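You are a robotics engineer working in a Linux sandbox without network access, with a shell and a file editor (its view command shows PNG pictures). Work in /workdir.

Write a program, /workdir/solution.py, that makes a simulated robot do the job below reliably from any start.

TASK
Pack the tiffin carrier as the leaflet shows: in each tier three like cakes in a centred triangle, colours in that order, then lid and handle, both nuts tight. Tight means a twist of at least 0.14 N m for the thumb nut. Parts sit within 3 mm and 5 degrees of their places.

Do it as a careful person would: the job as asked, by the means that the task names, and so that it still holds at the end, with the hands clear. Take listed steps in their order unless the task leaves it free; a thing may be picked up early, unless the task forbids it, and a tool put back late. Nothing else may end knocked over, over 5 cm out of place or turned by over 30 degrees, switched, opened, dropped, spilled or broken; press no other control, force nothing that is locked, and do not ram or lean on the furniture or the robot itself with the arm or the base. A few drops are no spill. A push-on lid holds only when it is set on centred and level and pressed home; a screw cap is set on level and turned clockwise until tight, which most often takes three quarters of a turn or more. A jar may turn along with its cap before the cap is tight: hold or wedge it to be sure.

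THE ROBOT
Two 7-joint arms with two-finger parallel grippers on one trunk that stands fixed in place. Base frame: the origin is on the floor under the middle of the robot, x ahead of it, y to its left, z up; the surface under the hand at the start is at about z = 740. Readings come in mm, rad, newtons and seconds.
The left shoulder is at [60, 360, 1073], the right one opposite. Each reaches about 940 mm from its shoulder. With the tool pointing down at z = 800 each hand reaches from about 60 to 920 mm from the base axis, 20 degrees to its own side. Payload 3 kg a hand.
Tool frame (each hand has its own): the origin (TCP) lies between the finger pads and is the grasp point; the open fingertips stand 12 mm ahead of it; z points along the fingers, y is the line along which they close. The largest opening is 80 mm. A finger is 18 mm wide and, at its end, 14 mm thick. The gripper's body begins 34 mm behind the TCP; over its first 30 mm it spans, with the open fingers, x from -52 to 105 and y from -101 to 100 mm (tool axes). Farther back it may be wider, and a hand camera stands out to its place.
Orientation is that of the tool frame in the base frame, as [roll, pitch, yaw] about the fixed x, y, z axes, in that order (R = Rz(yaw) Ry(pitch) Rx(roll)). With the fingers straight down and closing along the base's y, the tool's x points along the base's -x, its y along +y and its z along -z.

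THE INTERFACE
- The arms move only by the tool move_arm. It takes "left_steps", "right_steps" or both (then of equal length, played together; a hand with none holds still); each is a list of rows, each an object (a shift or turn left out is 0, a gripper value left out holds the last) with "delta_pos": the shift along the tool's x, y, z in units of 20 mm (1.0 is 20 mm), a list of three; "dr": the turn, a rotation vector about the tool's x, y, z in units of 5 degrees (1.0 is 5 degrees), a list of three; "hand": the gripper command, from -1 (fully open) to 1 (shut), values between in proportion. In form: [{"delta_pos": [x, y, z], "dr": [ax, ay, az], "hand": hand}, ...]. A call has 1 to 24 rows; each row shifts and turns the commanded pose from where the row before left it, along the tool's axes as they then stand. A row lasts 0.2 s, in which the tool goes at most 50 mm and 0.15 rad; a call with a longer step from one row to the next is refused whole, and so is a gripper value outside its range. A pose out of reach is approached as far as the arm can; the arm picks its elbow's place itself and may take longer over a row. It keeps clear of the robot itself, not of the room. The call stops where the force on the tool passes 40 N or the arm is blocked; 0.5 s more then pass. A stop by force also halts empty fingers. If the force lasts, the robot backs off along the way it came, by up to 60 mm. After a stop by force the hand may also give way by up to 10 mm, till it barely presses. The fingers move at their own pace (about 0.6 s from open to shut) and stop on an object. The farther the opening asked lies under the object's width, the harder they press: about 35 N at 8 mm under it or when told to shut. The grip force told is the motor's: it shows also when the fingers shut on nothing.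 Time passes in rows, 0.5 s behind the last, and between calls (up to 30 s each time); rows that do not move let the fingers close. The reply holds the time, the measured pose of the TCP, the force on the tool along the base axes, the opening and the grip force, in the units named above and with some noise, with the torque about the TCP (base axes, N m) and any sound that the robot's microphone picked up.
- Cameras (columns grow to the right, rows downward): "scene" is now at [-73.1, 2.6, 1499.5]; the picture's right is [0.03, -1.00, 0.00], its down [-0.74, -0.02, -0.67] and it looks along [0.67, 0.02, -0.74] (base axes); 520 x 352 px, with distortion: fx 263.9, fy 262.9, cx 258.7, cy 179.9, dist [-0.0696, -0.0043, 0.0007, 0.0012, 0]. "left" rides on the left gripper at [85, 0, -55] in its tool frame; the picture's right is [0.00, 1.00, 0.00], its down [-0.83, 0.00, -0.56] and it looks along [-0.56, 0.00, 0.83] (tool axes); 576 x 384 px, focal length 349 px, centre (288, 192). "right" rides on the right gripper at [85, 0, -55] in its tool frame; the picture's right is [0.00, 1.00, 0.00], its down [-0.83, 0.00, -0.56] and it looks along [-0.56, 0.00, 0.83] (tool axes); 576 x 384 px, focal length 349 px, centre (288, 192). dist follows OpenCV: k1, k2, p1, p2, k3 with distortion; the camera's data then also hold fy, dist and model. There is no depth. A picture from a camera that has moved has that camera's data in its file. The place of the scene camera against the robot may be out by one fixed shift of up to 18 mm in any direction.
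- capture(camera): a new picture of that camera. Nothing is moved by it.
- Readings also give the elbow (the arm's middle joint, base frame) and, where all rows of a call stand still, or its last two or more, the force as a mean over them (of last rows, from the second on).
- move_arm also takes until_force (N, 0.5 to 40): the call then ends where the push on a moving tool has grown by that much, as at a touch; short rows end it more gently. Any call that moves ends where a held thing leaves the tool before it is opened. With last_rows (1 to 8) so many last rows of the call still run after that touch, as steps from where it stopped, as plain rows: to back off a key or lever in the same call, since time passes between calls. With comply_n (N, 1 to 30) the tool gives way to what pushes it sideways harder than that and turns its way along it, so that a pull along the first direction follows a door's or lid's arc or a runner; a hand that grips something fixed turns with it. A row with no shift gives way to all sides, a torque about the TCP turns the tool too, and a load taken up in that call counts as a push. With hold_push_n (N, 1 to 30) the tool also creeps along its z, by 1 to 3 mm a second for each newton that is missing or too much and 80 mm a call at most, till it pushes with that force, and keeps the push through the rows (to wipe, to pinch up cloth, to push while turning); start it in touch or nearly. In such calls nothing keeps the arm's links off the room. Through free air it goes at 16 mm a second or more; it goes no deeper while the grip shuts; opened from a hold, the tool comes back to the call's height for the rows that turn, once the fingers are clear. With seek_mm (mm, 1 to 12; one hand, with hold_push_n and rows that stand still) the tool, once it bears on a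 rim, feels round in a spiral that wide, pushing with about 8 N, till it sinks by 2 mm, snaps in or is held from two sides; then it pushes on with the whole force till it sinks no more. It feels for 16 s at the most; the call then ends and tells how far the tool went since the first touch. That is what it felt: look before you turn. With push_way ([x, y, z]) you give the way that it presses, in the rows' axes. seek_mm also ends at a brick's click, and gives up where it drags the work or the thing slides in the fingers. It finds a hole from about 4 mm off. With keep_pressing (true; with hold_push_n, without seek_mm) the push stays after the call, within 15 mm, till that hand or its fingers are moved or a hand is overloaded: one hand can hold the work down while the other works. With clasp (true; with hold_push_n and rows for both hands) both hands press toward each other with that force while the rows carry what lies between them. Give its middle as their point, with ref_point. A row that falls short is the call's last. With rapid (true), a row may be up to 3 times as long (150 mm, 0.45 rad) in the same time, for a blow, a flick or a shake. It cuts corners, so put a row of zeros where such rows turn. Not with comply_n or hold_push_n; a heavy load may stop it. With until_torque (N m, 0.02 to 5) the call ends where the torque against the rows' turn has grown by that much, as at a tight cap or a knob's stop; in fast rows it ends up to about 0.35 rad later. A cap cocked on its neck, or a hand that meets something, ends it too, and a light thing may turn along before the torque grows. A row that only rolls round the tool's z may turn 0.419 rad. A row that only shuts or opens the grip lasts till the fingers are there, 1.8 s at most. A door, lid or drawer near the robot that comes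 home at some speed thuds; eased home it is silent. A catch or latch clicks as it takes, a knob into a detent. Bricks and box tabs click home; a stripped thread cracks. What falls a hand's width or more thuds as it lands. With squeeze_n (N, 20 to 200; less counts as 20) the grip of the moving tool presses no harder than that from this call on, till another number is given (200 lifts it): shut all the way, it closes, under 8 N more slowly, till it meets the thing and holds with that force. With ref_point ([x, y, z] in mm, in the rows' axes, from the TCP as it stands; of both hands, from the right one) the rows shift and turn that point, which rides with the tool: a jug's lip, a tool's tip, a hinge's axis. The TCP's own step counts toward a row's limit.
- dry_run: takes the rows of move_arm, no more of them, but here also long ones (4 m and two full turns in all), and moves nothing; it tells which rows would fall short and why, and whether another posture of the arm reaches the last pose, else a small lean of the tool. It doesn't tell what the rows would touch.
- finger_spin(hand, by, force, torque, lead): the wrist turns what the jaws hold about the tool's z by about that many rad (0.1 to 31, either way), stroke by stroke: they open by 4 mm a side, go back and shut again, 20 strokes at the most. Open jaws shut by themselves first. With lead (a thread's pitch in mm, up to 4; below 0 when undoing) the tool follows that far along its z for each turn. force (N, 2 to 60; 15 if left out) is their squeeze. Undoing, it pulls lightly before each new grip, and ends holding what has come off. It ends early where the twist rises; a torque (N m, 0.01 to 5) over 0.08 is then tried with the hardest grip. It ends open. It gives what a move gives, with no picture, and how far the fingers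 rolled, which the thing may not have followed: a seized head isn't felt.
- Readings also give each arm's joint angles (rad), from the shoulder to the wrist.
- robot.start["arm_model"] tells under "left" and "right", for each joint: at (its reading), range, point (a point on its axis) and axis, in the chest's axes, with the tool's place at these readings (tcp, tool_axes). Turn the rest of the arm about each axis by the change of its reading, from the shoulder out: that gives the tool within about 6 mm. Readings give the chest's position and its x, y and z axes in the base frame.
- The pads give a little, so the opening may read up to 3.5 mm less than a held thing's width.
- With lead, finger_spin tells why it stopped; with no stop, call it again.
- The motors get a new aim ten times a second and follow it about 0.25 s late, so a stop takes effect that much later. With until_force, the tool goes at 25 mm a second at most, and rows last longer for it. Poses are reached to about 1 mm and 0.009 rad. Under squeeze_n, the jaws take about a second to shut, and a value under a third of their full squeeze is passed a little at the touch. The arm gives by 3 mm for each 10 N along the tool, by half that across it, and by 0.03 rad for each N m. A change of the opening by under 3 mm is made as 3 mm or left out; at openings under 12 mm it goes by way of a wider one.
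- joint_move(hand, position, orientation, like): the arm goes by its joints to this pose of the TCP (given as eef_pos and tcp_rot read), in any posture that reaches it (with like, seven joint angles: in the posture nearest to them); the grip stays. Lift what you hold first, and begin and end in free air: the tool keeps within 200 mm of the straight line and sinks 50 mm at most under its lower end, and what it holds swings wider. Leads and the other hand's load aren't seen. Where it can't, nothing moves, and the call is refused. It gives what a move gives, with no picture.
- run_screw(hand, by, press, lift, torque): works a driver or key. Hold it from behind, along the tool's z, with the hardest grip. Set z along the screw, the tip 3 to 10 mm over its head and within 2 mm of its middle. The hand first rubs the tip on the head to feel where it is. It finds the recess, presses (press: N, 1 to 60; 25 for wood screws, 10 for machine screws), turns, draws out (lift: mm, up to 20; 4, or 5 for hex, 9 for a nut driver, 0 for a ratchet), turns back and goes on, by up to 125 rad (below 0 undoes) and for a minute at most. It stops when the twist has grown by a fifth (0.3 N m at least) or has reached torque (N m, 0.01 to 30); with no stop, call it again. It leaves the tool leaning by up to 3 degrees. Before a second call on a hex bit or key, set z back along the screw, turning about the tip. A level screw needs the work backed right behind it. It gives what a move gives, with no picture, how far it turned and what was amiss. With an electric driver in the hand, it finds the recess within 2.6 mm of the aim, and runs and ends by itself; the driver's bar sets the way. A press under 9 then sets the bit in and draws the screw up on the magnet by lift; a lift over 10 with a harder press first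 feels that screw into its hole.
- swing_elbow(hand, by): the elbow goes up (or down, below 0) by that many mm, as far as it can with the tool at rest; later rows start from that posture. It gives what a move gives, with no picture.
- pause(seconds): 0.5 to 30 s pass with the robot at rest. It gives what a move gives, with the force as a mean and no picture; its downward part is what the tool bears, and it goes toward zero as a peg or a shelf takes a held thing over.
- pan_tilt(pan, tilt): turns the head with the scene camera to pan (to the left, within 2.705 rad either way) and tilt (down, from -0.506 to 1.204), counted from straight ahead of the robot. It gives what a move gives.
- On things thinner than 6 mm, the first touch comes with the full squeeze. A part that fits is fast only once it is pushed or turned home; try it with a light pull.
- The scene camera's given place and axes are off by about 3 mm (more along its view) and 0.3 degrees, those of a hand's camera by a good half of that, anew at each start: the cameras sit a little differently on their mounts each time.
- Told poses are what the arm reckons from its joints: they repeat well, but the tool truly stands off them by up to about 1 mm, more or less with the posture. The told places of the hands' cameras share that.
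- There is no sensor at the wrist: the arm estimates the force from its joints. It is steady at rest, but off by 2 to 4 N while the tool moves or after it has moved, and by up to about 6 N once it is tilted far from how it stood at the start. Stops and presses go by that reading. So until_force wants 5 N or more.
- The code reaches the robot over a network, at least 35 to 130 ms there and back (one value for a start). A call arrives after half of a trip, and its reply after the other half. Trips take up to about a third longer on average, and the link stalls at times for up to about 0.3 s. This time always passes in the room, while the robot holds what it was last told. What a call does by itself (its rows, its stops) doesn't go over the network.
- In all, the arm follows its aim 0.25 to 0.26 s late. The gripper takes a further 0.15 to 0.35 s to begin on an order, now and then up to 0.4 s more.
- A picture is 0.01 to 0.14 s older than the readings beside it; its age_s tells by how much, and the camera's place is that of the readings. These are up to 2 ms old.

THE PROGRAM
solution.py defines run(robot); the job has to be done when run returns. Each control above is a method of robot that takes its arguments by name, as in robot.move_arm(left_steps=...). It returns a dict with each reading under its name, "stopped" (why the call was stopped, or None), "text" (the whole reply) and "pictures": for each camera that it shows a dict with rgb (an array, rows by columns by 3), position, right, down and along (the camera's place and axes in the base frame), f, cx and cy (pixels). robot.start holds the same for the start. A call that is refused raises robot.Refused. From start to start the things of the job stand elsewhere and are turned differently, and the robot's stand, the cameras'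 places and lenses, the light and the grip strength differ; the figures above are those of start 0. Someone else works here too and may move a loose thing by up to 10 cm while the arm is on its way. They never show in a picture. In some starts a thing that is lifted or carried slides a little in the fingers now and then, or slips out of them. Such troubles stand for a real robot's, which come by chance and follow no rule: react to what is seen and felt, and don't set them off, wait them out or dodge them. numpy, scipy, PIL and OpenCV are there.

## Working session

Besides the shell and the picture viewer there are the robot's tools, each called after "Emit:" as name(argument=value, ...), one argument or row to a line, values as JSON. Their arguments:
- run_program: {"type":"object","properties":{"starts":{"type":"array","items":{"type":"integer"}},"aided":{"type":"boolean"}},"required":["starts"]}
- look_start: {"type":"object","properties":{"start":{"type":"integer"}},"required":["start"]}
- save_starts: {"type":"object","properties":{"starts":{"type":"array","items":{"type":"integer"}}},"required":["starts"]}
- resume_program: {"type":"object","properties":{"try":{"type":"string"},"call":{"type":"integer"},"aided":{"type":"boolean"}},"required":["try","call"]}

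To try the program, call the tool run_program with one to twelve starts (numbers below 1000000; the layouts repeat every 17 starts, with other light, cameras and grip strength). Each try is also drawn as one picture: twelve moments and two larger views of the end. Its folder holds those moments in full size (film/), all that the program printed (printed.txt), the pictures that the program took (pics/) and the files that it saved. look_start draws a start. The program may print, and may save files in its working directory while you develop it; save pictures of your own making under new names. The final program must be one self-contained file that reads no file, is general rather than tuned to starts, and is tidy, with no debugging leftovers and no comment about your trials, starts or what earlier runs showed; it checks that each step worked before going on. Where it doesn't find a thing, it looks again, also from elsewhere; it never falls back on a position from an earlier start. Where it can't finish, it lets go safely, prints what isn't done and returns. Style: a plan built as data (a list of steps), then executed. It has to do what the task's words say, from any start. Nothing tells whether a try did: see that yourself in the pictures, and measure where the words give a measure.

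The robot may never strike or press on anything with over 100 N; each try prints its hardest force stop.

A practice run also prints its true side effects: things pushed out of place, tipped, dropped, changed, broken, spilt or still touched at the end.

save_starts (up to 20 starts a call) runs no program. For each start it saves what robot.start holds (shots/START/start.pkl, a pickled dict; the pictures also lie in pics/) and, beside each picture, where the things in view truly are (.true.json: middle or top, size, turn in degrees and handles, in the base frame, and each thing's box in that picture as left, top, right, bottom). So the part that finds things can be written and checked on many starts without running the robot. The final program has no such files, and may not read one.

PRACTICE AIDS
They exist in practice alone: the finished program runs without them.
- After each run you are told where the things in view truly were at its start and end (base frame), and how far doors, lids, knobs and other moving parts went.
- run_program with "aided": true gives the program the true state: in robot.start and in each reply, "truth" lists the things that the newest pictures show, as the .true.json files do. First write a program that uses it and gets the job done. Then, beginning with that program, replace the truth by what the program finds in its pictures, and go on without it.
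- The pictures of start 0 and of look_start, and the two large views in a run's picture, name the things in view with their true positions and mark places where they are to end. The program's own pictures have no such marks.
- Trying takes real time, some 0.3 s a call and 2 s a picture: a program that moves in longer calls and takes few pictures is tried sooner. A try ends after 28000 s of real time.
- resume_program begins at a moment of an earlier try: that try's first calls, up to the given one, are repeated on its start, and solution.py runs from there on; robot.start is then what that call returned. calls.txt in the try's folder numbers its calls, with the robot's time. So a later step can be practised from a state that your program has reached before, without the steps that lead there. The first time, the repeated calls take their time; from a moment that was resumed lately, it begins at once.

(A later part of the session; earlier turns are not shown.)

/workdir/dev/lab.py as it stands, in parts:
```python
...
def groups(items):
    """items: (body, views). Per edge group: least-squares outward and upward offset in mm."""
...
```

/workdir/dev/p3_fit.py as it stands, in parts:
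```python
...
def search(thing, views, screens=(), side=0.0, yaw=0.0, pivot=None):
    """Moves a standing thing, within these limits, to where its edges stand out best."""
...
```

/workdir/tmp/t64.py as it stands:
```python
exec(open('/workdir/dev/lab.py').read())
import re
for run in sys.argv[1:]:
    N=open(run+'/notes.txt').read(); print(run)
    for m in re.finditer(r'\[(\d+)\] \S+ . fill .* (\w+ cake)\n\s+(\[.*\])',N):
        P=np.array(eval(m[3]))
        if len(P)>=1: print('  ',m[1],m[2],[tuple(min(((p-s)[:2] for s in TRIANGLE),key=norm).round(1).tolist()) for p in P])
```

Emit:
run_program(
  starts=[111,112,113,114,115,116,117,118,119,120,121,122],
)

```text
start 111: the program ran to its end; ended at 2153 s after 976 calls; force stops 0; side effects: none; picture: runs/067_start111/film.png
truly, at the start (base frame, mm): tiffin frame middle [673.0, 144.0, 830.0], turned -88.0 degrees; tiffin tier middle [769.0, 387.0, 763.0], turned -73.0 degrees; ang ku cake middle [817.0, 166.0, 751.0], turned 42.0 degrees; ang ku cake middle [472.0, -8.0, 751.0], turned 99.0 degrees; ang ku cake middle [669.0, -240.0, 751.0], turned -160.0 degrees; tiffin tier middle [790.0, -78.0, 763.0], turned -169.0 degrees; pandan cup cake middle [482.0, 216.0, 751.0], turned -25.0 degrees; pandan cup cake middle [495.0, 80.0, 751.0], turned -129.0 degrees; pandan cup cake middle [483.0, -231.0, 751.0], turned 157.0 degrees; tiffin tier middle [661.0, 607.0, 763.0], turned 99.0 degrees; apam cake middle [590.0, -289.0, 759.0], turned -54.0 degrees; apam cake middle [518.0, -292.0, 759.0], turned -109.0 degrees; apam cake middle [730.0, -220.0, 753.0], turned -81.0 degrees; tiffin lid middle [573.0, 365.0, 755.0], turned -86.0 degrees; tiffin handle middle [559.0, 165.0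, 762.0], turned -96.0 degrees; thumb nut middle [876.0, 101.0, 747.0], turned 21.0 degrees
truly, at the end (base frame, mm): tiffin frame middle [609.0, 124.0, 830.0], turned -45.0 degrees; tiffin tier middle [610.0, 123.0, 771.0], turned -45.0 degrees; tiffin tier middle [608.0, 123.0, 813.0], turned 135.0 degrees; tiffin tier middle [609.0, 123.0, 855.0], turned 135.0 degrees; tiffin lid middle [609.0, 124.0, 889.0], turned -120.0 degrees; tiffin handle middle [609.0, 124.0, 926.0], turned 136.0 degrees; thumb nut middle [665.0, 68.0, 917.0], turned 39.0 degrees; thumb nut middle [553.0, 180.0, 917.0], turned -61.0 degrees
The carrier is packed.

start 112: the program ran to its end; ended at 1878 s after 845 calls; force stops 0; side effects: none; picture: runs/067_start112/film.png
truly, at the start (base frame, mm): tiffin frame middle [690.0, 0.0, 830.0], turned -90.0 degrees; tiffin tier middle [732.0, 205.0, 763.0], turned -79.0 degrees; ang ku cake middle [488.0, 74.0, 751.0], turned 17.0 degrees; ang ku cake middle [483.0, -264.0, 755.0], turned 113.0 degrees; ang ku cake middle [711.0, -441.0, 751.0], turned 69.0 degrees; tiffin tier middle [853.0, -197.0, 763.0], turned 11.0 degrees; pandan cup cake middle [508.0, -1.0, 751.0], turned 67.0 degrees; pandan cup cake middle [556.0, -468.0, 751.0], turned 6.0 degrees; pandan cup cake middle [536.0, -358.0, 757.0], turned 92.0 degrees; tiffin tier middle [617.0, 417.0, 763.0], turned 172.0 degrees; apam cake middle [604.0, -130.0, 759.0], turned -117.0 degrees; apam cake middle [585.0, -231.0, 759.0], turned 79.0 degrees; apam cake middle [491.0, -100.0, 753.0], turned 76.0 degrees; tiffin lid middle [537.0, 181.0, 755.0], turned -87.0 degrees; tiffin handle middle [582.0, 7.0, 762.0], turned -81.0 degrees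; thumb nut middle [836.0, 373.0, 747.0], turned 163.0 degrees
truly, at the end (base frame, mm): tiffin frame middle [689.0, 0.0, 830.0], turned -91.0 degrees; tiffin tier middle [690.0, -1.0, 771.0], turned -91.0 degrees; tiffin tier middle [689.0, 0.0, 813.0], turned 89.0 degrees; tiffin tier middle [690.0, 0.0, 855.0], turned 89.0 degrees; tiffin lid middle [690.0, 0.0, 889.0], turned -86.0 degrees; tiffin handle middle [689.0, 0.0, 926.0], turned -90.0 degrees; thumb nut middle [688.0, -79.0, 917.0], turned 117.0 degrees; thumb nut middle [690.0, 79.0, 917.0], turned -120.0 degrees; kuih board middle [560.0, -284.0, 743.0], turned -92.0 degrees
The carrier is packed.

start 113: the program ran to its end; ended at 2036 s after 902 calls; force stops 0; side effects: none; picture: runs/067_start113/film.png
truly, at the start (base frame, mm): tiffin frame middle [639.0, -57.0, 830.0], turned -91.0 degrees; tiffin tier middle [768.0, 210.0, 763.0], turned 90.0 degrees; ang ku cake middle [445.0, -286.0, 755.0], turned -8.0 degrees; ang ku cake middle [430.0, -2.0, 751.0], turned -1.0 degrees; ang ku cake middle [728.0, -198.0, 751.0], turned 82.0 degrees; tiffin tier middle [723.0, -439.0, 763.0], turned 3.0 degrees; pandan cup cake middle [809.0, -195.0, 751.0], turned 70.0 degrees; pandan cup cake middle [533.0, -182.0, 757.0], turned 5.0 degrees; pandan cup cake middle [420.0, -422.0, 751.0], turned 118.0 degrees; tiffin tier middle [553.0, 379.0, 763.0], turned 48.0 degrees; apam cake middle [467.0, -101.0, 753.0], turned -95.0 degrees; apam cake middle [605.0, -327.0, 756.0], turned 150.0 degrees; apam cake middle [429.0, -203.0, 753.0], turned 108.0 degrees; tiffin lid middle [523.0, 175.0, 755.0], turned -94.0 degrees; tiffin handle middle [531.0, -15.0, 762.0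], turned -86.0 degrees; thumb nut middle [640.0, 125.0, 747.0], turned -40.0 degrees
truly, at the end (base frame, mm): tiffin frame middle [639.0, -38.0, 830.0], turned -92.0 degrees; tiffin tier middle [639.0, -38.0, 771.0], turned 88.0 degrees; tiffin tier middle [639.0, -37.0, 813.0], turned 88.0 degrees; tiffin tier middle [638.0, -38.0, 855.0], turned 88.0 degrees; tiffin lid middle [638.0, -38.0, 889.0], turned -106.0 degrees; tiffin handle middle [639.0, -38.0, 926.0], turned -92.0 degrees; thumb nut middle [637.0, -117.0, 917.0], turned -61.0 degrees; thumb nut middle [642.0, 41.0, 917.0], turned 92.0 degrees; kuih board middle [525.0, -335.0, 743.0], turned -90.0 degrees
The carrier is packed.

start 114: the program ran to its end; ended at 1821 s after 833 calls; force stops 0; side effects: none; picture: runs/067_start114/film.png
truly, at the start (base frame, mm): tiffin frame middle [752.0, 35.0, 830.0], turned -162.0 degrees; tiffin tier middle [792.0, 254.0, 763.0], turned -85.0 degrees; ang ku cake middle [658.0, -476.0, 751.0], turned -21.0 degrees; ang ku cake middle [534.0, -199.0, 751.0], turned -67.0 degrees; ang ku cake middle [699.0, -309.0, 755.0], turned -39.0 degrees; tiffin tier middle [783.0, -165.0, 763.0], turned -84.0 degrees; pandan cup cake middle [822.0, -359.0, 751.0], turned -72.0 degrees; pandan cup cake middle [530.0, -294.0, 751.0], turned -82.0 degrees; pandan cup cake middle [736.0, -428.0, 751.0], turned -30.0 degrees; tiffin tier middle [750.0, 513.0, 763.0], turned -104.0 degrees; apam cake middle [494.0, -97.0, 753.0], turned 147.0 degrees; apam cake middle [596.0, -357.0, 759.0], turned -159.0 degrees; apam cake middle [675.0, -387.0, 759.0], turned 5.0 degrees; tiffin lid middle [610.0, 297.0, 755.0], turned -88.0 degrees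; tiffin handle middle [591.0, 118.0, 762.0], turned -73.0 degrees; thumb nut middle [524.0, 404.0, 747.0], turned -82.0 degrees
truly, at the end (base frame, mm): tiffin frame middle [652.0, 73.0, 830.0], turned -163.0 degrees; tiffin tier middle [651.0, 73.0, 771.0], turned 17.0 degrees; tiffin tier middle [653.0, 73.0, 813.0], turned -162.0 degrees; tiffin tier middle [652.0, 74.0, 855.0], turned -163.0 degrees; tiffin lid middle [652.0, 73.0, 889.0], turned -111.0 degrees; tiffin handle middle [652.0, 72.0, 926.0], turned -163.0 degrees; thumb nut middle [728.0, 96.0, 917.0], turned -24.0 degrees; thumb nut middle [577.0, 50.0, 917.0], turned -54.0 degrees
The carrier is packed.

start 115: the program ran to its end; ended at 2003 s after 955 calls; force stops 0; side effects: none; picture: runs/067_start115/film.png
truly, at the start (base frame, mm): tiffin frame middle [750.0, 130.0, 830.0], turned -178.0 degrees; tiffin tier middle [781.0, 324.0, 763.0], turned -85.0 degrees; ang ku cake middle [482.0, 74.0, 751.0], turned 177.0 degrees; ang ku cake middle [627.0, -106.0, 757.0], turned -165.0 degrees; ang ku cake middle [679.0, -290.0, 751.0], turned -51.0 degrees; tiffin tier middle [761.0, -131.0, 763.0], turned -98.0 degrees; pandan cup cake middle [679.0, 17.0, 751.0], turned -172.0 degrees; pandan cup cake middle [490.0, 148.0, 751.0], turned 47.0 degrees; pandan cup cake middle [846.0, -340.0, 751.0], turned 103.0 degrees; tiffin tier middle [612.0, 557.0, 763.0], turned -134.0 degrees; apam cake middle [554.0, -46.0, 759.0], turned -139.0 degrees; apam cake middle [450.0, -292.0, 753.0], turned 45.0 degrees; apam cake middle [523.0, -326.0, 759.0], turned -106.0 degrees; tiffin lid middle [586.0, 341.0, 755.0], turned 33.0 degrees; tiffin handle middle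 [586.0, 143.0, 762.0], turned -75.0 degrees; thumb nut middle [772.0, 552.0, 747.0], turned -30.0 degrees
truly, at the end (base frame, mm): tiffin frame middle [618.0, 140.0, 830.0], turned -161.0 degrees; tiffin tier middle [617.0, 140.0, 771.0], turned 19.0 degrees; tiffin tier middle [617.0, 140.0, 813.0], turned -161.0 degrees; tiffin tier middle [618.0, 140.0, 855.0], turned -161.0 degrees; tiffin lid middle [618.0, 139.0, 889.0], turned 21.0 degrees; tiffin handle middle [617.0, 140.0, 926.0], turned -160.0 degrees; thumb nut middle [692.0, 166.0, 917.0], turned 30.0 degrees; thumb nut middle [543.0, 114.0, 917.0], turned -143.0 degrees
stand the frame within reach: the left arm stopped short: stopped in row 3 (left hand): the held thing left the tool; the commanded pose is now the measured one
stand the frame within reach: the left arm stopped short: stopped in row 5 (left hand): the held thing left the tool; the commanded pose is now the measured one
stand the frame within reach: the left arm did not arrive
The carrier is packed.

start 116: the program ran to its end; ended at 1919 s after 871 calls; force stops 0; side effects: none; picture: runs/067_start116/film.png
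truly, at the start (base frame, mm): tiffin frame middle [721.0, 43.0, 830.0], turned 89.0 degrees; tiffin tier middle [755.0, 272.0, 763.0], turned -81.0 degrees; ang ku cake middle [492.0, -349.0, 757.0], turned -92.0 degrees; ang ku cake middle [628.0, -413.0, 751.0], turned -25.0 degrees; ang ku cake middle [518.0, -10.0, 751.0], turned 36.0 degrees; tiffin tier middle [748.0, -128.0, 763.0], turned 180.0 degrees; pandan cup cake middle [702.0, -273.0, 751.0], turned -6.0 degrees; pandan cup cake middle [611.0, -274.0, 751.0], turned 146.0 degrees; pandan cup cake middle [431.0, -146.0, 751.0], turned 72.0 degrees; tiffin tier middle [536.0, 531.0, 763.0], turned 128.0 degrees; apam cake middle [428.0, 6.0, 753.0], turned -111.0 degrees; apam cake middle [517.0, -445.0, 753.0], turned -88.0 degrees; apam cake middle [810.0, -229.0, 753.0], turned 100.0 degrees; tiffin lid middle [518.0, 219.0, 755.0], turned 21.0 degrees; tiffin handle middle [522.0, 65.0, 762.0], turned -3.0 degrees; thumb nut middle [685.0, 463.0, 747.0], turned 72.0 degrees
truly, at the end (base frame, mm): tiffin frame middle [702.0, 4.0, 830.0], turned 88.0 degrees; tiffin tier middle [702.0, 5.0, 771.0], turned -92.0 degrees; tiffin tier middle [702.0, 4.0, 813.0], turned 88.0 degrees; tiffin tier middle [703.0, 4.0, 855.0], turned 88.0 degrees; tiffin lid middle [703.0, 5.0, 889.0], turned 9.0 degrees; tiffin handle middle [702.0, 4.0, 926.0], turned 88.0 degrees; thumb nut middle [705.0, 83.0, 917.0], turned 22.0 degrees; thumb nut middle [700.0, -75.0, 917.0], turned 106.0 degrees
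The carrier is packed.

start 117: the program ran to its end; ended at 2206 s after 1028 calls; force stops 0; side effects: none; picture: runs/067_start117/film.png
truly, at the start (base frame, mm): tiffin frame middle [740.0, 0.0, 830.0], turned -90.0 degrees; tiffin tier middle [823.0, 195.0, 763.0], turned 165.0 degrees; ang ku cake middle [860.0, -105.0, 751.0], turned 153.0 degrees; ang ku cake middle [544.0, -36.0, 751.0], turned -144.0 degrees; ang ku cake middle [529.0, -129.0, 751.0], turned -88.0 degrees; tiffin tier middle [838.0, -274.0, 763.0], turned -98.0 degrees; pandan cup cake middle [772.0, -140.0, 751.0], turned 100.0 degrees; pandan cup cake middle [590.0, -449.0, 756.0], turned -21.0 degrees; pandan cup cake middle [708.0, -458.0, 754.0], turned -119.0 degrees; tiffin tier middle [713.0, 437.0, 763.0], turned -42.0 degrees; apam cake middle [661.0, -163.0, 759.0], turned -55.0 degrees; apam cake middle [518.0, -194.0, 753.0], turned 67.0 degrees; apam cake middle [657.0, -282.0, 759.0], turned 88.0 degrees; tiffin lid middle [604.0, 230.0, 755.0], turned -91.0 degrees; tiffin handle middle [624.0, 51.0, 762.0], turned -77.0 degrees; thumb nut middle [874.0, 340.0, 747.0], turned -157.0 degrees
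truly, at the end (base frame, mm): tiffin frame middle [683.0, 40.0, 830.0], turned -91.0 degrees; tiffin tier middle [683.0, 40.0, 771.0], turned 89.0 degrees; tiffin tier middle [683.0, 40.0, 813.0], turned -92.0 degrees; tiffin tier middle [683.0, 40.0, 855.0], turned -91.0 degrees; tiffin lid middle [683.0, 41.0, 889.0], turned -102.0 degrees; tiffin handle middle [682.0, 42.0, 926.0], turned -91.0 degrees; thumb nut middle [681.0, -39.0, 917.0], turned 158.0 degrees; thumb nut middle [684.0, 119.0, 917.0], turned 116.0 degrees
The carrier is packed.

start 118: the program ran to its end; ended at 1922 s after 862 calls; force stops 0; side effects: none; picture: runs/067_start118/film.png
truly, at the start (base frame, mm): tiffin frame middle [602.0, 39.0, 830.0], turned -86.0 degrees; tiffin tier middle [655.0, 278.0, 763.0], turned -113.0 degrees; ang ku cake middle [737.0, -30.0, 751.0], turned -54.0 degrees; ang ku cake middle [518.0, -226.0, 757.0], turned 19.0 degrees; ang ku cake middle [544.0, -499.0, 751.0], turned -48.0 degrees; tiffin tier middle [685.0, -176.0, 763.0], turned 104.0 degrees; pandan cup cake middle [537.0, -290.0, 757.0], turned 164.0 degrees; pandan cup cake middle [612.0, -407.0, 751.0], turned 73.0 degrees; pandan cup cake middle [474.0, -79.0, 757.0], turned 119.0 degrees; tiffin tier middle [435.0, 445.0, 763.0], turned 15.0 degrees; apam cake middle [398.0, -397.0, 757.0], turned 41.0 degrees; apam cake middle [376.0, -63.0, 753.0], turned -58.0 degrees; apam cake middle [656.0, -333.0, 753.0], turned 41.0 degrees; tiffin lid middle [474.0, 246.0, 755.0], turned -88.0 degrees; tiffin handle middle [445.0, 67.0, 762.0], turned 49.0 degrees; thumb nut middle [813.0, 286.0, 747.0], turned -99.0 degrees
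truly, at the end (base frame, mm): tiffin frame middle [564.0, 35.0, 830.0], turned -72.0 degrees; tiffin tier middle [565.0, 35.0, 771.0], turned -73.0 degrees; tiffin tier middle [565.0, 35.0, 813.0], turned 107.0 degrees; tiffin tier middle [564.0, 36.0, 855.0], turned -72.0 degrees; tiffin lid middle [565.0, 36.0, 889.0], turned -90.0 degrees; tiffin handle middle [563.0, 37.0, 926.0], turned 107.0 degrees; thumb nut middle [588.0, -40.0, 917.0], turned -125.0 degrees; thumb nut middle [540.0, 111.0, 917.0], turned 64.0 degrees
The carrier is packed.

start 119: the program ran to its end; ended at 1897 s after 807 calls; force stops 0; side effects: none; picture: runs/067_start119/film.png
truly, at the start (base frame, mm): tiffin frame middle [643.0, 101.0, 830.0], turned -92.0 degrees; tiffin tier middle [695.0, 310.0, 763.0], turned -78.0 degrees; ang ku cake middle [422.0, 40.0, 751.0], turned -162.0 degrees; ang ku cake middle [785.0, -260.0, 751.0], turned -114.0 degrees; ang ku cake middle [414.0, -215.0, 751.0], turned -58.0 degrees; tiffin tier middle [718.0, -113.0, 763.0], turned -94.0 degrees; pandan cup cake middle [573.0, -229.0, 757.0], turned -112.0 degrees; pandan cup cake middle [417.0, -132.0, 751.0], turned 4.0 degrees; pandan cup cake middle [685.0, -339.0, 751.0], turned 87.0 degrees; tiffin tier middle [828.0, 552.0, 763.0], turned -171.0 degrees; apam cake middle [416.0, 145.0, 753.0], turned 149.0 degrees; apam cake middle [717.0, -273.0, 753.0], turned 84.0 degrees; apam cake middle [537.0, -60.0, 759.0], turned -111.0 degrees; tiffin lid middle [493.0, 315.0, 755.0], turned -117.0 degrees; tiffin handle middle [503.0, 95.0, 762.0], turned -110.0 degrees; thumb nut middle [859.0, 350.0, 747.0], turned 42.0 degrees
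truly, at the end (base frame, mm): tiffin frame middle [643.0, 100.0, 830.0], turned -94.0 degrees; tiffin tier middle [642.0, 100.0, 771.0], turned -93.0 degrees; tiffin tier middle [643.0, 100.0, 813.0], turned -94.0 degrees; tiffin tier middle [642.0, 99.0, 855.0], turned 86.0 degrees; tiffin lid middle [642.0, 99.0, 889.0], turned -140.0 degrees; tiffin handle middle [642.0, 100.0, 926.0], turned -93.0 degrees; thumb nut middle [638.0, 21.0, 917.0], turned -11.0 degrees; thumb nut middle [648.0, 179.0, 917.0], turned 92.0 degrees
The carrier is packed.

start 120: the program ran to its end; ended at 1853 s after 826 calls; force stops 1, the hardest at 40 N; side effects: none; picture: runs/067_start120/film.png
truly, at the start (base frame, mm): tiffin frame middle [671.0, 48.0, 830.0], turned -77.0 degrees; tiffin tier middle [687.0, 249.0, 763.0], turned 178.0 degrees; ang ku cake middle [559.0, -221.0, 757.0], turned -50.0 degrees; ang ku cake middle [836.0, -362.0, 751.0], turned -113.0 degrees; ang ku cake middle [713.0, -333.0, 751.0], turned -42.0 degrees; tiffin tier middle [726.0, -187.0, 763.0], turned 30.0 degrees; pandan cup cake middle [485.0, -227.0, 757.0], turned -2.0 degrees; pandan cup cake middle [798.0, -46.0, 751.0], turned -70.0 degrees; pandan cup cake middle [467.0, -339.0, 757.0], turned 141.0 degrees; tiffin tier middle [739.0, 509.0, 763.0], turned -29.0 degrees; apam cake middle [463.0, 119.0, 753.0], turned 110.0 degrees; apam cake middle [512.0, -457.0, 753.0], turned 128.0 degrees; apam cake middle [719.0, -426.0, 753.0], turned -77.0 degrees; tiffin lid middle [502.0, 284.0, 755.0], turned -81.0 degrees; tiffin handle middle [528.0, 42.0, 762.0], turned -82.0 degrees; thumb nut middle [735.0, 348.0, 747.0], turned 106.0 degrees
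truly, at the end (base frame, mm): tiffin frame middle [634.0, 86.0, 830.0], turned -79.0 degrees; tiffin tier middle [634.0, 87.0, 771.0], turned 100.0 degrees; tiffin tier middle [635.0, 87.0, 813.0], turned 101.0 degrees; tiffin tier middle [635.0, 87.0, 855.0], turned -79.0 degrees; tiffin lid middle [635.0, 87.0, 889.0], turned -100.0 degrees; tiffin handle middle [635.0, 87.0, 926.0], turned -79.0 degrees; thumb nut middle [619.0, 164.0, 917.0], turned 78.0 degrees; thumb nut middle [649.0, 9.0, 917.0], turned 57.0 degrees
The carrier is packed.

start 121: the program ran to its end; ended at 2013 s after 903 calls; force stops 0; side effects: none; picture: runs/067_start121/film.png
truly, at the start (base frame, mm): tiffin frame middle [677.0, -11.0, 830.0], turned -90.0 degrees; tiffin tier middle [809.0, 202.0, 763.0], turned -93.0 degrees; ang ku cake middle [820.0, -49.0, 751.0], turned 128.0 degrees; ang ku cake middle [586.0, -247.0, 757.0], turned 162.0 degrees; ang ku cake middle [466.0, -213.0, 751.0], turned -148.0 degrees; tiffin tier middle [835.0, -278.0, 763.0], turned 91.0 degrees; pandan cup cake middle [715.0, -227.0, 751.0], turned 158.0 degrees; pandan cup cake middle [704.0, -154.0, 751.0], turned -8.0 degrees; pandan cup cake middle [479.0, -372.0, 751.0], turned 136.0 degrees; tiffin tier middle [573.0, 405.0, 763.0], turned -34.0 degrees; apam cake middle [494.0, -12.0, 753.0], turned 30.0 degrees; apam cake middle [832.0, -447.0, 753.0], turned 44.0 degrees; apam cake middle [574.0, -354.0, 759.0], turned -90.0 degrees; tiffin lid middle [579.0, 209.0, 755.0], turned -80.0 degrees; tiffin handle middle [579.0, -13.0, 762.0], turned -93.0 degrees; thumb nut middle [863.0, 337.0, 747.0], turned 151.0 degrees
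truly, at the end (base frame, mm): tiffin frame middle [611.0, 10.0, 830.0], turned -86.0 degrees; tiffin tier middle [611.0, 11.0, 771.0], turned -86.0 degrees; tiffin tier middle [612.0, 10.0, 813.0], turned 94.0 degrees; tiffin tier middle [612.0, 9.0, 855.0], turned -86.0 degrees; tiffin lid middle [613.0, 9.0, 889.0], turned -95.0 degrees; tiffin handle middle [613.0, 10.0, 926.0], turned -86.0 degrees; thumb nut middle [617.0, -69.0, 917.0], turned 123.0 degrees; thumb nut middle [605.0, 89.0, 917.0], turned -9.0 degrees
The carrier is packed.

start 122: the program ran to its end; ended at 2319 s after 1036 calls; force stops 0; side effects: none; picture: runs/067_start122/film.png
truly, at the start (base frame, mm): tiffin frame middle [761.0, 92.0, 830.0], turned -88.0 degrees; tiffin tier middle [811.0, 326.0, 763.0], turned 4.0 degrees; ang ku cake middle [525.0, -186.0, 751.0], turned -134.0 degrees; ang ku cake middle [540.0, -92.0, 754.0], turned 90.0 degrees; ang ku cake middle [609.0, -64.0, 757.0], turned 110.0 degrees; tiffin tier middle [850.0, -154.0, 763.0], turned -7.0 degrees; pandan cup cake middle [809.0, -271.0, 751.0], turned 151.0 degrees; pandan cup cake middle [872.0, 22.0, 751.0], turned -144.0 degrees; pandan cup cake middle [603.0, -175.0, 757.0], turned -107.0 degrees; tiffin tier middle [788.0, 557.0, 763.0], turned -101.0 degrees; apam cake middle [601.0, -343.0, 759.0], turned 25.0 degrees; apam cake middle [547.0, 71.0, 753.0], turned -128.0 degrees; apam cake middle [757.0, -377.0, 753.0], turned -94.0 degrees; tiffin lid middle [600.0, 304.0, 755.0], turned -79.0 degrees; tiffin handle middle [616.0, 95.0, 762.0], turned -88.0 degrees; thumb nut middle [898.0, 168.0, 747.0], turned 61.0 degrees
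truly, at the end (base frame, mm): tiffin frame middle [661.0, 76.0, 830.0], turned -127.0 degrees; tiffin tier middle [662.0, 76.0, 771.0], turned -128.0 degrees; tiffin tier middle [661.0, 76.0, 813.0], turned 52.0 degrees; tiffin tier middle [661.0, 75.0, 855.0], turned -128.0 degrees; tiffin lid middle [661.0, 75.0, 889.0], turned -97.0 degrees; tiffin handle middle [661.0, 76.0, 926.0], turned -127.0 degrees; thumb nut middle [709.0, 138.0, 917.0], turned -111.0 degrees; thumb nut middle [613.0, 13.0, 917.0], turned -123.0 degrees
The carrier is packed.
```

```bash
cd /workdir; python3 tmp/t64.py runs/067_start1* | grep -E "\(.*\(.*\(|runs" | cut -c1-150; grep -h -B6 -A2 "passed its limit" runs/067_start120/log.txt | sed 's/<[a-z]* joints allow[^>]*>//; s/<stops so far[^>]*>//' | cut -c1-220
```

```text
runs/067_start111
   75 red cake [(0.6, -0.6), (-0.3, -0.1), (-1.0, -0.5)]
   104 green cake [(-0.7, -0.8), (-0.2, 0.1), (-0.9, -1.4)]
   132 yellow cake [(-0.1, -0.3), (-0.1, -0.6), (-0.2, -0.1)]
runs/067_start112
   58 red cake [(-0.4, -0.8), (0.6, -0.7), (0.7, -0.6)]
   93 green cake [(-0.5, 1.1), (0.4, 0.0), (-0.5, -0.3)]
   124 yellow cake [(0.2, 0.7), (1.1, 0.4), (-0.1, 0.3)]
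runs/067_start113
   60 red cake [(0.2, -0.5), (0.2, 0.6), (-0.9, 0.1)]
   90 green cake [(-0.0, -0.6), (0.7, -0.4), (-0.3, -0.7)]
   119 yellow cake [(-0.2, 0.0), (0.3, 0.5), (-1.0, 0.4)]
runs/067_start114
   62 red cake [(0.0, 0.3), (-0.4, 0.1), (-0.3, 0.2)]
   89 green cake [(0.0, 0.6), (0.7, 0.4), (0.5, 0.5)]
   117 yellow cake [(-0.3, 1.1), (-0.7, 0.5), (-0.6, -0.2)]
runs/067_start115
   98 red cake [(-0.4, -1.3), (-0.4, 0.2), (-1.2, 0.5)]
   125 green cake [(-0.1, -0.4), (0.2, -0.4), (-0.2, -0.5)]
   152 yellow cake [(-0.2, 0.3), (-0.7, 0.2), (-0.3, -0.8)]
runs/067_start116
   68 red cake [(-0.8, -0.4), (-0.5, -0.2), (-0.4, -0.7)]
   99 green cake [(0.3, -0.3), (0.3, 0.2), (0.6, -0.2)]
   126 yellow cake [(0.5, 1.2), (-0.1, 0.2), (0.5, -0.3)]
runs/067_start117
   76 red cake [(-0.8, 0.6), (0.6, 0.4), (0.1, -0.2)]
   109 green cake [(0.2, 0.2), (0.1, 0.2), (-0.4, 1.0)]
   136 yellow cake [(-0.0, 0.4), (0.6, 0.7), (0.9, 1.0)]
runs/067_start118
   58 red cake [(0.2, 1.0), (-0.2, 0.3), (0.2, -0.6)]
   88 green cake [(0.1, 0.3), (0.1, 0.4), (0.7, 0.4)]
   119 yellow cake [(0.9, 0.5), (-0.4, -0.4), (0.4, 0.8)]
runs/067_start119
   55 red cake [(-0.1, 0.1), (0.7, 0.2), (0.9, 0.2)]
   82 green cake [(0.1, 0.2), (0.4, -0.2), (1.0, 2.0)]
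   88 green cake [(-0.1, 0.2), (0.2, -0.4), (1.2, 0.3)]
   115 yellow cake [(0.0, 0.1), (0.2, 0.2), (1.7, -0.8)]
runs/067_start120
   57 red cake [(0.6, 0.6), (0.6, 1.3), (1.6, 1.1)]
   90 green cake [(0.7, 0.6), (0.6, 0.8), (-0.7, 0.7)]
   117 yellow cake [(0.2, 0.8), (0.3, -0.2), (-0.0, -1.0)]
runs/067_start121
   68 red cake [(0.2, 0.2), (-1.0, -0.2), (-0.6, -0.6)]
   96 green cake [(0.6, 0.3), (0.3, 0.9), (-0.9, 0.2)]
   124 yellow cake [(0.7, 0.5), (0.1, 1.7), (-0.7, 0.4)]
runs/067_start122
   85 red cake [(0.2, 0.0), (-0.0, 0.4), (-0.3, -1.4)]
   113 green cake [(0.2, -1.0), (-1.4, -0.2), (1.0, -0.2)]
   141 yellow cake [(0.0, -0.1), (-0.5, -0.1), (0.1, -0.9)]
[17] 96.0 r move_arm n14   -> [654.   52.9 958.4] h -11.7 t 17.8 F [-0.6 -1.1 -0.1] M [ 0.35 -0.26  0.01] gap 80.0 grip 0.2  
[18] 101.8 r move_arm n22   -> [618.7  14.2 840.1] h -237.3 t 0.4 F [-0.7 -0.9 -0.6] M [ 0.25  0.02 -0.03] gap 80.0 grip 0.0  
[18] 102.8 r move_arm n2   -> [619.   14.7 811.4] h -237.4 t 0.2 F [-0.2 -0.8 -0.3] M [ 0.36 -0.21  0.12] gap 80.0 grip 0.1  
[18] 104.6 r move_arm n2 [24.0]  -> [619.   14.5 811.4] h -237.4 t 0.2 F [-0.1 -0.8 -0.4] M [ 0.36 -0.19  0.13] gap 24.1 grip 0.1  
[19] 106.2 r move_arm n4   -> [619.   14.2 788.8] h -237.4 t 0.4 F [-1.1  0.3 -0.2] M [ 0.01 -0.18  0.16] gap 24.1 grip 0.1  
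[19] 108.8 r move_arm n10  {'until_force': 8} -> [618.6  14.1 764.2] h -237.4 t 0.1 F [-1.1 -0.8 -1. ] M [ 0.21 -0.13  0.25] gap 24.1 grip 0.1  
[19] 110.8 r move_arm n11  {'until_force': 6} -> [618.1  14.4 760.3] h -237.4 t 0.1 F [-1.5  0.  -0.3] M [ 0.09 -0.16  0.1 ] gap 24.1 grip 0.0 stopped in row 7 (right hand): the force on the tool passed its limit at 40 N
[19] 111.8 r move_arm n2   -> [618.2  14.3 761.3] h -237.4 t 0.1 F [-1.2 -0.5 -0.5] M [ 0.13 -0.1   0.13] gap 24.1 grip 0.0   
[19] 113.1 r move_arm n2 [0.0]  -> [618.7  14.4 761.1] h -237.2 t 0.2 F [-0.8 -0.9  0.1] M [ 0.15 -0.08  0.34] gap 4.2 grip 37.7   
```

```bash
cd /workdir && sed -n 1,60p runs/067_start115/notes.txt | grep -v "^  " | cut -c1-170 | head -30;  sed 's/<[a-z]* joints allow[^>]*>//; s/<stops so far[^>]*>//' runs/067_start115/log.txt | grep -B9 -A1 "held thing left" | cut -c1-170 | head -60
```

```text
[12] 54s l mount gap 80.0 grip 0.1 Fz -0.7 [-1.28 -1.82 -0.34  0.12 -0.11  0.02]
[17] 77s r mount gap 80.0 grip 0.0 Fz 0.2 [ 2.29  2.09 -0.99 -0.14 -0.12 -0.12]
[20] 102s l under gap 80.0 grip 0.1 Fz -0.4 handle [587.39 143.13 740.  ] yaw 105.1 in hand [ 0.32 -0.5  76.9 ] tilt 0.0 sup 0.86/505
[20] 108s l taken gap 73.9 grip 33.0 Fz 1.3 handle [587.61 143.27 740.  ] yaw 105.1 in hand [ 0.11  0.52 26.5 ] tilt 0.1 sup 0.86/505
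[22] 133s l under gap 23.8 grip 0.1 Fz -1.0 frame [751.3  130.29 740.  ] yaw 1.6 in hand [-17.72 -63.03  70.44] tilt 0.1 sup 0.73/930
[22] 142s l taken gap 3.8 grip 33.5 Fz -0.4 frame [751.57 130.24 740.  ] yaw 1.5 in hand [ -5.6  -62.48  22.82] tilt 0.2 sup 0.73/930
TROUBLE 144.6 the left arm stopped short: stopped in row 3 (left hand): the held thing left the tool; the commanded pose is now the measured one
[32] 194s l under gap 24.4 grip 0.1 Fz -0.7 frame [741.79 131.33 740.  ] yaw 0.8 in hand [-17.96 -63.72  70.24] tilt 0.1 sup 0.93/1198
[32] 203s l taken gap 3.8 grip 33.1 Fz -0.9 frame [742.16 131.17 740.  ] yaw 0.7 in hand [ -5.86 -62.98  23.09] tilt 0.2 sup 0.93/1198
TROUBLE 208.2 the left arm stopped short: stopped in row 5 (left hand): the held thing left the tool; the commanded pose is now the measured one
[42] 257s l under gap 23.8 grip 0.1 Fz -0.2 frame [699.37 132.35 740.  ] yaw 18.2 in hand [-16.59 -63.15  70.78] tilt 0.1 sup 0.93/1398
[42] 265s l taken gap 4.1 grip 32.7 Fz -0.2 frame [699.75 132.13 740.  ] yaw 18.2 in hand [ -5.66 -63.19  22.64] tilt 0.1 sup 0.93/1398
TROUBLE 276.5 the left arm did not arrive
[52] 332s l under gap 24.4 grip 0.0 Fz -1.0 frame [630.47 136.8  740.  ] yaw 28.6 in hand [ 17.93 -62.79  70.48] tilt 0.1 sup 0.93/977
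[52] 340s l taken gap 4.1 grip 33.3 Fz -0.9 frame [630.18 136.9  740.  ] yaw 28.6 in hand [  5.15 -62.7   22.17] tilt 0.1 sup 0.93/977
[58] 373s l mount gap 80.0 grip 0.1 Fz -0.6 [-1.4  -1.34 -0.9   0.14 -0.    0.09]
[63] 398s r mount gap 80.0 grip 0.1 Fz 1.2 [ 1.66  1.73 -1.99 -0.19  0.06 -0.16]
[63] 398s l fill gap 80.0 grip 0.0 Fz -0.8 green tier
[65] 413s l carrier gap 80.0 grip 0.0 Fz 0.3 frame [617.7  139.7  740.72] yaw -158.9  tilt 0.1 sup 0.95/1040
[67] 425s l under gap 26.1 grip 0.1 Fz 0.5 green tier [781.68 323.74 740.  ] yaw 94.4 in hand [-0.37 60.89 86.58] tilt 0.0 sup 0.98/1048
[67] 432s l taken gap 2.6 grip 32.6 Fz 0.9 green tier [781.75 323.62 740.  ] yaw 94.5 in hand [-0.27 62.89 37.06] tilt 0.0 sup 0.98/1048
[68] 439s l sight gap 2.6 grip 32.9 Fz -2.5 green tier [618.   139.59 937.96] yaw -159.4 in hand [-0.27 62.89 37.06] tilt 0.3 sup 0.98/1048
[68] 439s l carrier gap 2.6 grip 32.9 Fz -2.5 frame [617.57 140.25 740.7 ] yaw -158.6  tilt 0.0 sup 0.94/115
[68] 443s l aligned gap 2.6 grip 33.3 Fz -2.7 [ 0.38 -0.15 -0.18  0.05  0.03 -0.2 ]
[69] 446s l sight gap 2.6 grip 32.8 Fz -0.8 green tier [617.35 139.25 877.41] yaw -158.9 in hand [-1.95 62.9  35.85] tilt 0.2 sup 0.98/1048
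[69] 446s l engaged gap 2.6 grip 32.8 Fz -0.8 False
[69] 456s l seated gap 2.6 grip 33.2 Fz -0.7 [-0.41 -0.02  9.26]
[71] 467s l carrier gap 80.0 grip 0.0 Fz -0.3 frame [617.66 139.9  740.73] yaw -158.8  tilt 0.1 sup 0.91/454
[71] 467s l fill gap 80.0 grip 0.0 Fz -0.3 green tier
[71] 467s l fill gap 80.0 grip 0.0 Fz -0.3 red cake
[21] 130.4 l move_arm n4   -> [728.7 189.  856.9] h 21.4 t 13.9 F [-0.9  0.2 -0.6] M [ 0.   -0.05 -0.1 ] gap 80.0 grip 0.1  
[21] 131.6 l move_arm n3   -> [727.5 188.6 812.6] h 21.8 t 13.9 F [-0.3  0.5 -1. ] M [-0.02  0.03 -0.03] gap 80.0 grip 0.0  
[21] 133.1 l move_arm n2 [24.0]  -> [727.5 188.7 812.6] h 21.8 t 13.8 F [-0.3  0.5 -1. ] M [-0.03  0.03 -0.03] gap 23.8 grip 0.1  
[22] 134.8 l move_arm n4   -> [728.8 188.7 790.2] h 21.3 t 13.9 F [-0.2 -0.7 -1.6] M [ 0.15 -0.08 -0.06] gap 23.8 grip 0.0  
[22] 137.3 l move_arm n10  {'until_force': 8} -> [728.  188.5 764.8] h 21.3 t 13.9 F [ 0.7 -0.5  0. ] M [0.14 0.12 0.01] gap 23.8 grip 0.1  
[22] 139.4 l move_arm n10  {'until_force': 6} -> [728.4 188.2 762.1] h 21.6 t 13.9 F [-0.4 -0.3 -0.2] M [ 0.08 -0.05  0.01] gap 23.8 grip 0.1 stopped in row 8 (left hand)
[22] 140.4 l move_arm n2   -> [728.3 188.1 763.4] h 21.6 t 13.9 F [-0.2 -0.5 -0.6] M [ 0.13  0.   -0.04] gap 23.8 grip 0.1  
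[22] 141.8 l move_arm n2 [0.0]  -> [728.4 188.3 763.4] h 21.8 t 14.0 F [ 0.1 -0.2 -0.4] M [0.17 0.08 0.08] gap 3.8 grip 33.5  
[22] 142.7 l move_arm n2   -> [728.4 188.3 763.4] h 21.8 t 14.1 F [ 0.3  0.  -0.5] M [0.16 0.12 0.09] gap 3.8 grip 33.9  
[22] 144.6 l move_arm n3   -> [716.7 190.5 767.5] h 16.0 t 13.7 F [-0.3  0.2 -0.1] M [ 0.08  0.   -0.07] gap 0.0 grip 25.9 stopped in row 3 (left hand): the held thing le
[22] 145.8 l move_arm n3   -> [716.7 190.2 808.7] h 16.1 t 13.6 F [ 0.2 -0.2 -1.6] M [ 0.    0.04 -0.11] gap 0.0 grip 25.3  
--
[31] 193.9 l move_arm n2 [24.0]  -> [718.7 190.6 812.6] h 20.9 t 14.0 F [-1.  -0.4 -0.7] M [ 0.06 -0.05 -0.07] gap 24.4 grip 0.1  
[32] 195.5 l move_arm n4   -> [720.4 190.  790.2] h 20.9 t 14.0 F [-0.8  0.3 -0.1] M [ 0.05 -0.15 -0.02] gap 24.4 grip 0.1  
[32] 198.0 l move_arm n10  {'until_force': 8} -> [720.1 189.6 765. ] h 20.8 t 13.6 F [-0.3 -0.5  1.2] M [ 0.16 -0.03 -0.02] gap 24.4 grip 0.1  
[32] 200.2 l move_arm n10  {'until_force': 6} -> [719.6 190.3 762.3] h 20.5 t 13.6 F [ 0.5 -0.7 -0.1] M [ 0.25  0.04 -0.1 ] gap 24.4 grip 0.2 stopped in row 8 (left hand)
[32] 201.2 l move_arm n2   -> [719.5 190.  763.4] h 20.5 t 13.6 F [-0.1 -0.5 -1.3] M [ 0.18 -0.02 -0.07] gap 24.4 grip 0.1  
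[32] 202.7 l move_arm n2 [0.0]  -> [719.7 190.1 763.6] h 20.7 t 13.7 F [ 0.  -0.4 -0.9] M [ 0.14  0.03 -0.05] gap 3.8 grip 33.1  
[32] 203.7 l move_arm n2   -> [719.7 190.1 763.6] h 20.7 t 13.7 F [ 0.2 -0.4 -0.9] M [ 0.14  0.04 -0.03] gap 3.8 grip 32.9  
[32] 205.1 l move_arm n4   -> [695.9 187.7 764.5] h 27.2 t 13.9 F [ 0.3  0.3 -0.5] M [ 0.15  0.08 -0.06] gap 3.8 grip 33.0  
[32] 206.4 l move_arm n4   -> [673.4 183.9 765.1] h 33.6 t 13.7 F [1.2 1.2 1.4] M [ 0.11 -0.02 -0.06] gap 3.5 grip 32.9  
[32] 208.2 l move_arm n5   -> [651.  179.6 767.4] h 39.6 t 13.5 F [ 0.5  0.3 -0.4] M [ 0.12 -0.07 -0.1 ] gap 0.0 grip 23.1 stopped in row 5 (left hand): the held thing le
[32] 209.4 l move_arm n3   -> [651.3 179.5 808.9] h 39.6 t 13.5 F [-0.5 -0.2 -1.1] M [-0.01 -0.13 -0.06] gap 0.0 grip 22.8  
--
[73] 495.4 l move_arm n2   -> [483.5  74.  758.9] h -110.1 t 0.0 F [0.8 0.2 0.2] M [ 0.11  0.17 -0.11] gap 51.9 grip 0.2  
[73] 496.6 l move_arm n2 [44.4]  -> [483.5  74.1 758.8] h -110.1 t 0.0 F [0.8 0.2 0.1] M [ 0.11  0.17 -0.1 ] gap 44.9 grip 0.1  
[73] 497.9 l move_arm n2 [38.1]  -> [483.5  74.1 758.8] h -110.1 t 0.0 F [0.8 0.3 0.1] M [ 0.11  0.17 -0.12] gap 38.0 grip 0.1  
[73] 498.9 l move_arm n2 [35.8]  -> [483.5  74.1 758.8] h -110.1 t 0.0 F [0.8 0.3 0.2] M [ 0.09  0.16 -0.11] gap 35.1 grip 1.1  
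[73] 500.0 l pause n0  {'seconds': 0.6} -> [483.5  74.1 758.8] h -110.1 t 0.0 F [0.8 0.2 0.1] M [ 0.09  0.15 -0.12] gap 35.1 grip 1.1 
[73] 501.2 l pause n0  {'seconds': 0.6} -> [483.5  74.1 758.8] h -110.1 t 0.0 F [0.9 0.2 0.1] M [ 0.09  0.17 -0.1 ] gap 35.1 grip 0.5 
[73] 502.4 l pause n0  {'seconds': 0.6} -> [483.5  74.1 758.8] h -110.1 t 0.0 F [0.9 0.3 0.2] M [ 0.1   0.17 -0.09] gap 35.1 grip 0.2 
[73] 503.7 l move_arm n2 [43.6]  -> [483.5  74.1 758.8] h -110.1 t 0.0 F [0.8 0.3 0.1] M [ 0.1   0.16 -0.11] gap 44.1 grip 0.1  
[73] 505.1 l move_arm n2 [37.3]  -> [483.5  74.1 758.8] h -110.1 t 0.0 F [0.8 0.2 0.1] M [ 0.09  0.17 -0.11] gap 37.1 grip 0.0  
[73] 506.3 l move_arm n2 [34.9]  -> [483.5  74.1 758.9] h -110.1 t 0.0 F [0.8 0.4 0.2] M [ 0.1   0.17 -0.11] gap 34.2 grip 1.2 stopped in row 2 (left hand): the held thin
[73] 507.4 l pause n0  {'seconds': 0.6} -> [483.5  74.1 758.9] h -110.1 t 0.0 F [0.9 0.3 0.2] M [ 0.1   0.16 -0.12] gap 34.2 grip 0.2 
--
[86] 616.7 l move_arm n18   -> [ 450.8  520.8 1110.2] h 0.1 t 0.3 F [ 0.  -0.6 -1. ] M [ 0.24  0.02 -0.14] gap 80.0 grip 0.0  
[86] 619.9 r move_arm n12   -> [ 700.5 -298.5  873.9] h -23.7 t 26.1 F [ 1.5 -0.6 -1.2] M [ 0.32  0.1  -0.07] gap 80.0 grip 0.0  
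[87] 622.7 r move_arm n9   -> [ 678.6 -290.8  809. ] h 10.2 t 0.2 F [ 1.2 -0.7  0.1] M [ 0.26  0.04 -0.1 ] gap 80.0 grip 0.1  
[87] 624.1 r move_arm n2 [52.0]  -> [ 678.6 -290.8  809.2] h 10.2 t 0.1 F [ 1.3 -0.5  0.2] M [ 0.25  0.04 -0.1 ] gap 51.9 grip 0.1  
[88] 625.6 r move_arm n4   -> [ 679.4 -289.6  786.3] h 10.2 t 0.1 F [ 1.8 -0.4  0.7] M [ 0.28  0.12 -0.06] gap 51.9 grip 0.1  
[88] 628.4 r move_arm n11  {'until_force': 8} -> [ 679.7 -289.3  759.1] h 9.7 t 0.1 F [1.7 0.7 1. ] M [0.03 0.06 0.  ] gap 51.9 grip 0.1  
[88] 629.3 r move_arm n2   -> [ 678.9 -290.6  759.2] h 10.2 t 0.4 F [2.7 1.4 0.5] M [ 0.13  0.17 -0.03] gap 51.9 grip 0.0  
[88] 630.5 r move_arm n2 [44.4]  -> [ 678.9 -290.6  759.2] h 10.2 t 0.4 F [2.6 1.2 0.4] M [ 0.15  0.17 -0.03] gap 44.1 grip 0.1  
[88] 631.8 r move_arm n2 [38.1]  -> [ 678.9 -290.6  759.2] h 10.2 t 0.4 F [2.7 1.3 0.6] M [ 0.14  0.17 -0.03] gap 38.0 grip 0.0  
[88] 632.9 r move_arm n2 [35.8]  -> [ 678.9 -290.6  759.2] h 10.2 t 0.4 F [2.7 1.3 0.5] M [ 0.14  0.17 -0.03] gap 35.4 grip 1.5 stopped in row 2 (right hand): the held th
[88] 634.1 r pause n0  {'seconds': 0.6} -> [ 678.9 -290.6  759.2] h 10.2 t 0.4 F [2.6 1.2 0.4] M [ 0.15  0.18 -0.03] gap 35.4 grip 1.2 
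--
[94] 693.9 l move_arm n11  {'until_force': 8} -> [ 627.7 -106.4  765.3] h -100.3 t 7.1 F [-0.5  0.4  0. ] M [ 0.05 -0.03 -0.06] gap 51.9 grip 0.0  
[94] 695.3 l move_arm n2 [44.4]  -> [ 627.6 -106.4  765.4] h -100.3 t 7.1 F [-0.5  0.4  0.1] M [ 0.03 -0.01 -0.07] gap 44.1 grip 0.0  
[94] 696.5 l move_arm n2 [38.1]  -> [ 627.6 -106.3  765.3] h -100.3 t 7.1 F [-0.5  0.4  0.1] M [ 0.03 -0.03 -0.06] gap 38.0 grip 0.0  
[94] 697.5 l move_arm n2 [35.8]  -> [ 627.6 -106.3  765.3] h -100.3 t 7.1 F [-0.5  0.4  0.1] M [ 0.05 -0.01 -0.06] gap 35.4 grip 1.3  
[94] 698.7 l pause n0  {'seconds': 0.6} -> [ 627.6 -106.3  765.3] h -100.3 t 7.1 F [-0.5  0.4  0.1] M [ 0.05  0.   -0.05] gap 35.4 grip 0.8 
[94] 699.8 l pause n0  {'seconds': 0.6} -> [ 627.6 -106.3  765.3] h -100.3 t 7.1 F [-0.5  0.4  0.1] M [ 0.04 -0.02 -0.06] gap 35.4 grip 0.6 
[94] 701.0 l pause n0  {'seconds': 0.6} -> [ 627.6 -106.3  765.3] h -100.3 t 7.1 F [-0.5  0.4  0. ] M [ 0.04 -0.02 -0.07] gap 35.4 grip 0.4 
[94] 702.1 l move_arm n2 [43.6]  -> [ 627.6 -106.3  765.3] h -100.3 t 7.1 F [-0.5  0.4  0. ] M [ 0.03 -0.02 -0.06] gap 43.2 grip 0.1  
[94] 703.5 l move_arm n2 [37.3]  -> [ 627.6 -106.3  765.3] h -100.3 t 7.1 F [-0.5  0.4  0.1] M [ 0.03 -0.02 -0.05] gap 37.4 grip 0.2  
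[94] 704.8 l move_arm n2 [35.2]  -> [ 627.6 -106.3  765.3] h -100.3 t 7.1 F [-0.6  0.3  0.1] M [ 0.03 -0.03 -0.05] gap 34.8 grip 0.9 stopped in row 2 (left hand): the hel
[94] 705.9 l pause n0  {'seconds': 0.6} -> [ 627.6 -106.3  765.3] h -100.3 t 7.1 F [-0.5  0.4  0. ] M [ 0.03 -0.04 -0.06] gap 34.8 grip 1.4 
--
```

```bash
cd /workdir && cat > tmp/t104.py <<'E'
import glob,re,sys
for d in sorted(glob.glob('/workdir/runs/%s*_start*'%sys.argv[1])):
    L=open(d+'/log.txt').read().split('\n')
    P=lambda l:[float(x) for x in re.search(r'-> \[\s*(\S+)\s+(\S+)\s+(\S+?)\s*\] h (\S+) t (\S+) F \[\s*(\S+)\s+(\S+)\s+(\S+?)\s*\].* gap (\S+) grip (\S+)',l).groups()]
    for i,l in enumerate(L):
        if 'n2 [0.0]' in l and 758<P(l)[2]<766 and P(l)[8]<8:
            j=i+1
            while P(L[j])[2]<770 and 0.5<P(L[j])[8]<8: j+=1
            S=[P(x) for x in L[i:j]]; a,b=S[0],S[-1]
            print(d[-12:],'lean %2.0f z %.1f..%.1f gap %.1f->%.1f grip %.0f moved %3.0f turn %3.0f Fzmax %.1f'%(a[4],a[2],max(s[2] for s in S),a[8],b[8],a[9],((a[0]-b[0])**2+(a[1]-b[1])**2)**.5,(b[3]-a[3]+180)%360-180,max(s[7] for s in S)),'SLIP' if P(L[j])[8]<0.5 else '')
E
python3 tmp/t104.py 067; python3 tmp/t104.py 064
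```

```text
067_start111 lean  0 z 761.3..762.6 gap 4.5->4.5 grip 22 moved  54 turn  45 Fzmax 1.2 
067_start111 lean  0 z 760.8..762.1 gap 4.2->4.2 grip 22 moved 128 turn  -0 Fzmax 1.3 
067_start113 lean  0 z 761.0..761.8 gap 4.2->4.2 grip 35 moved  19 turn   0 Fzmax 0.8 
067_start114 lean 14 z 763.4..764.4 gap 2.7->2.7 grip 35 moved 106 turn   0 Fzmax 1.6 
067_start115 lean 14 z 763.4..763.4 gap 3.8->3.8 grip 34 moved   0 turn   0 Fzmax -0.4 SLIP
067_start115 lean 14 z 763.6..765.1 gap 3.8->3.5 grip 33 moved  47 turn  13 Fzmax 1.4 SLIP
067_start115 lean 14 z 763.3..765.9 gap 4.1->2.9 grip 33 moved  80 turn   0 Fzmax 15.0 
067_start115 lean 14 z 763.1..765.6 gap 4.1->2.9 grip 33 moved  20 turn   0 Fzmax 2.8 
067_start116 lean  0 z 761.9..762.7 gap 4.1->4.1 grip 44 moved  43 turn   0 Fzmax 0.6 
067_start117 lean  0 z 761.4..762.4 gap 4.2->4.2 grip 38 moved  72 turn  -0 Fzmax 0.4 
067_start118 lean  0 z 761.1..761.1 gap 4.2->4.2 grip 43 moved  19 turn  -0 Fzmax 0.6 
067_start120 lean  0 z 761.1..762.0 gap 4.2->4.2 grip 38 moved  55 turn  -0 Fzmax 0.1 
067_start121 lean  0 z 761.5..762.9 gap 4.2->4.2 grip 29 moved  64 turn  -0 Fzmax 0.2 
067_start122 lean  0 z 761.3..762.6 gap 4.1->3.8 grip 32 moved  82 turn -45 Fzmax 0.3 
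067_start122 lean  1 z 760.3..761.3 gap 4.1->4.1 grip 32 moved 102 turn   0 Fzmax 0.2 
067_start122 lean  0 z 761.4..762.5 gap 4.3->4.1 grip 32 moved  77 turn  90 Fzmax -0.5 
067_start122 lean  0 z 761.0..762.3 gap 4.3->4.1 grip 32 moved 171 turn -90 Fzmax 2.7 
064_start103 lean  0 z 760.1..761.0 gap 4.2->4.2 grip 22 moved  56 turn  -0 Fzmax 0.5 
064_start104 lean  0 z 759.8..761.0 gap 4.2->4.2 grip 36 moved  63 turn  -0 Fzmax 0.3 
064_start105 lean  0 z 760.3..761.1 gap 4.2->4.2 grip 37 moved 122 turn   0 Fzmax -1.0 
064_start105 lean  0 z 760.4..761.5 gap 4.2->4.0 grip 37 moved 100 turn   0 Fzmax 3.2 
064_start105 lean  0 z 760.2..761.5 gap 4.2->4.2 grip 37 moved 134 turn -45 Fzmax 0.8 
064_start105 lean 14 z 762.2..762.2 gap 4.2->4.2 grip 37 moved   0 turn   0 Fzmax 1.4 
064_start105 lean 14 z 762.2..766.3 gap 4.2->2.9 grip 37 moved 127 turn   0 Fzmax 11.8 SLIP
064_start105 lean  0 z 760.2..761.3 gap 4.2->4.2 grip 37 moved  92 turn  65 Fzmax 1.8 
064_start105 lean  0 z 760.6..761.6 gap 4.2->4.2 grip 37 moved  66 turn  45 Fzmax 1.6 
064_start106 lean  0 z 760.1..761.4 gap 4.4->4.4 grip 21 moved 121 turn  -0 Fzmax 2.0 
064_start107 lean 14 z 762.4..763.3 gap 3.0->2.7 grip 34 moved  30 turn  45 Fzmax 2.6 
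064_start108 lean  0 z 759.9..761.2 gap 4.2->4.2 grip 32 moved  61 turn -45 Fzmax 2.4 
064_start109 lean 14 z 761.9..762.6 gap 4.1->4.1 grip 28 moved  44 turn   0 Fzmax 1.4 
064_start111 lean  0 z 760.7..762.2 gap 4.5->4.5 grip 22 moved  53 turn  45 Fzmax 0.6 
064_start111 lean  0 z 760.7..761.9 gap 2.9->2.9 grip 22 moved 128 turn  -0 Fzmax 0.8 
```

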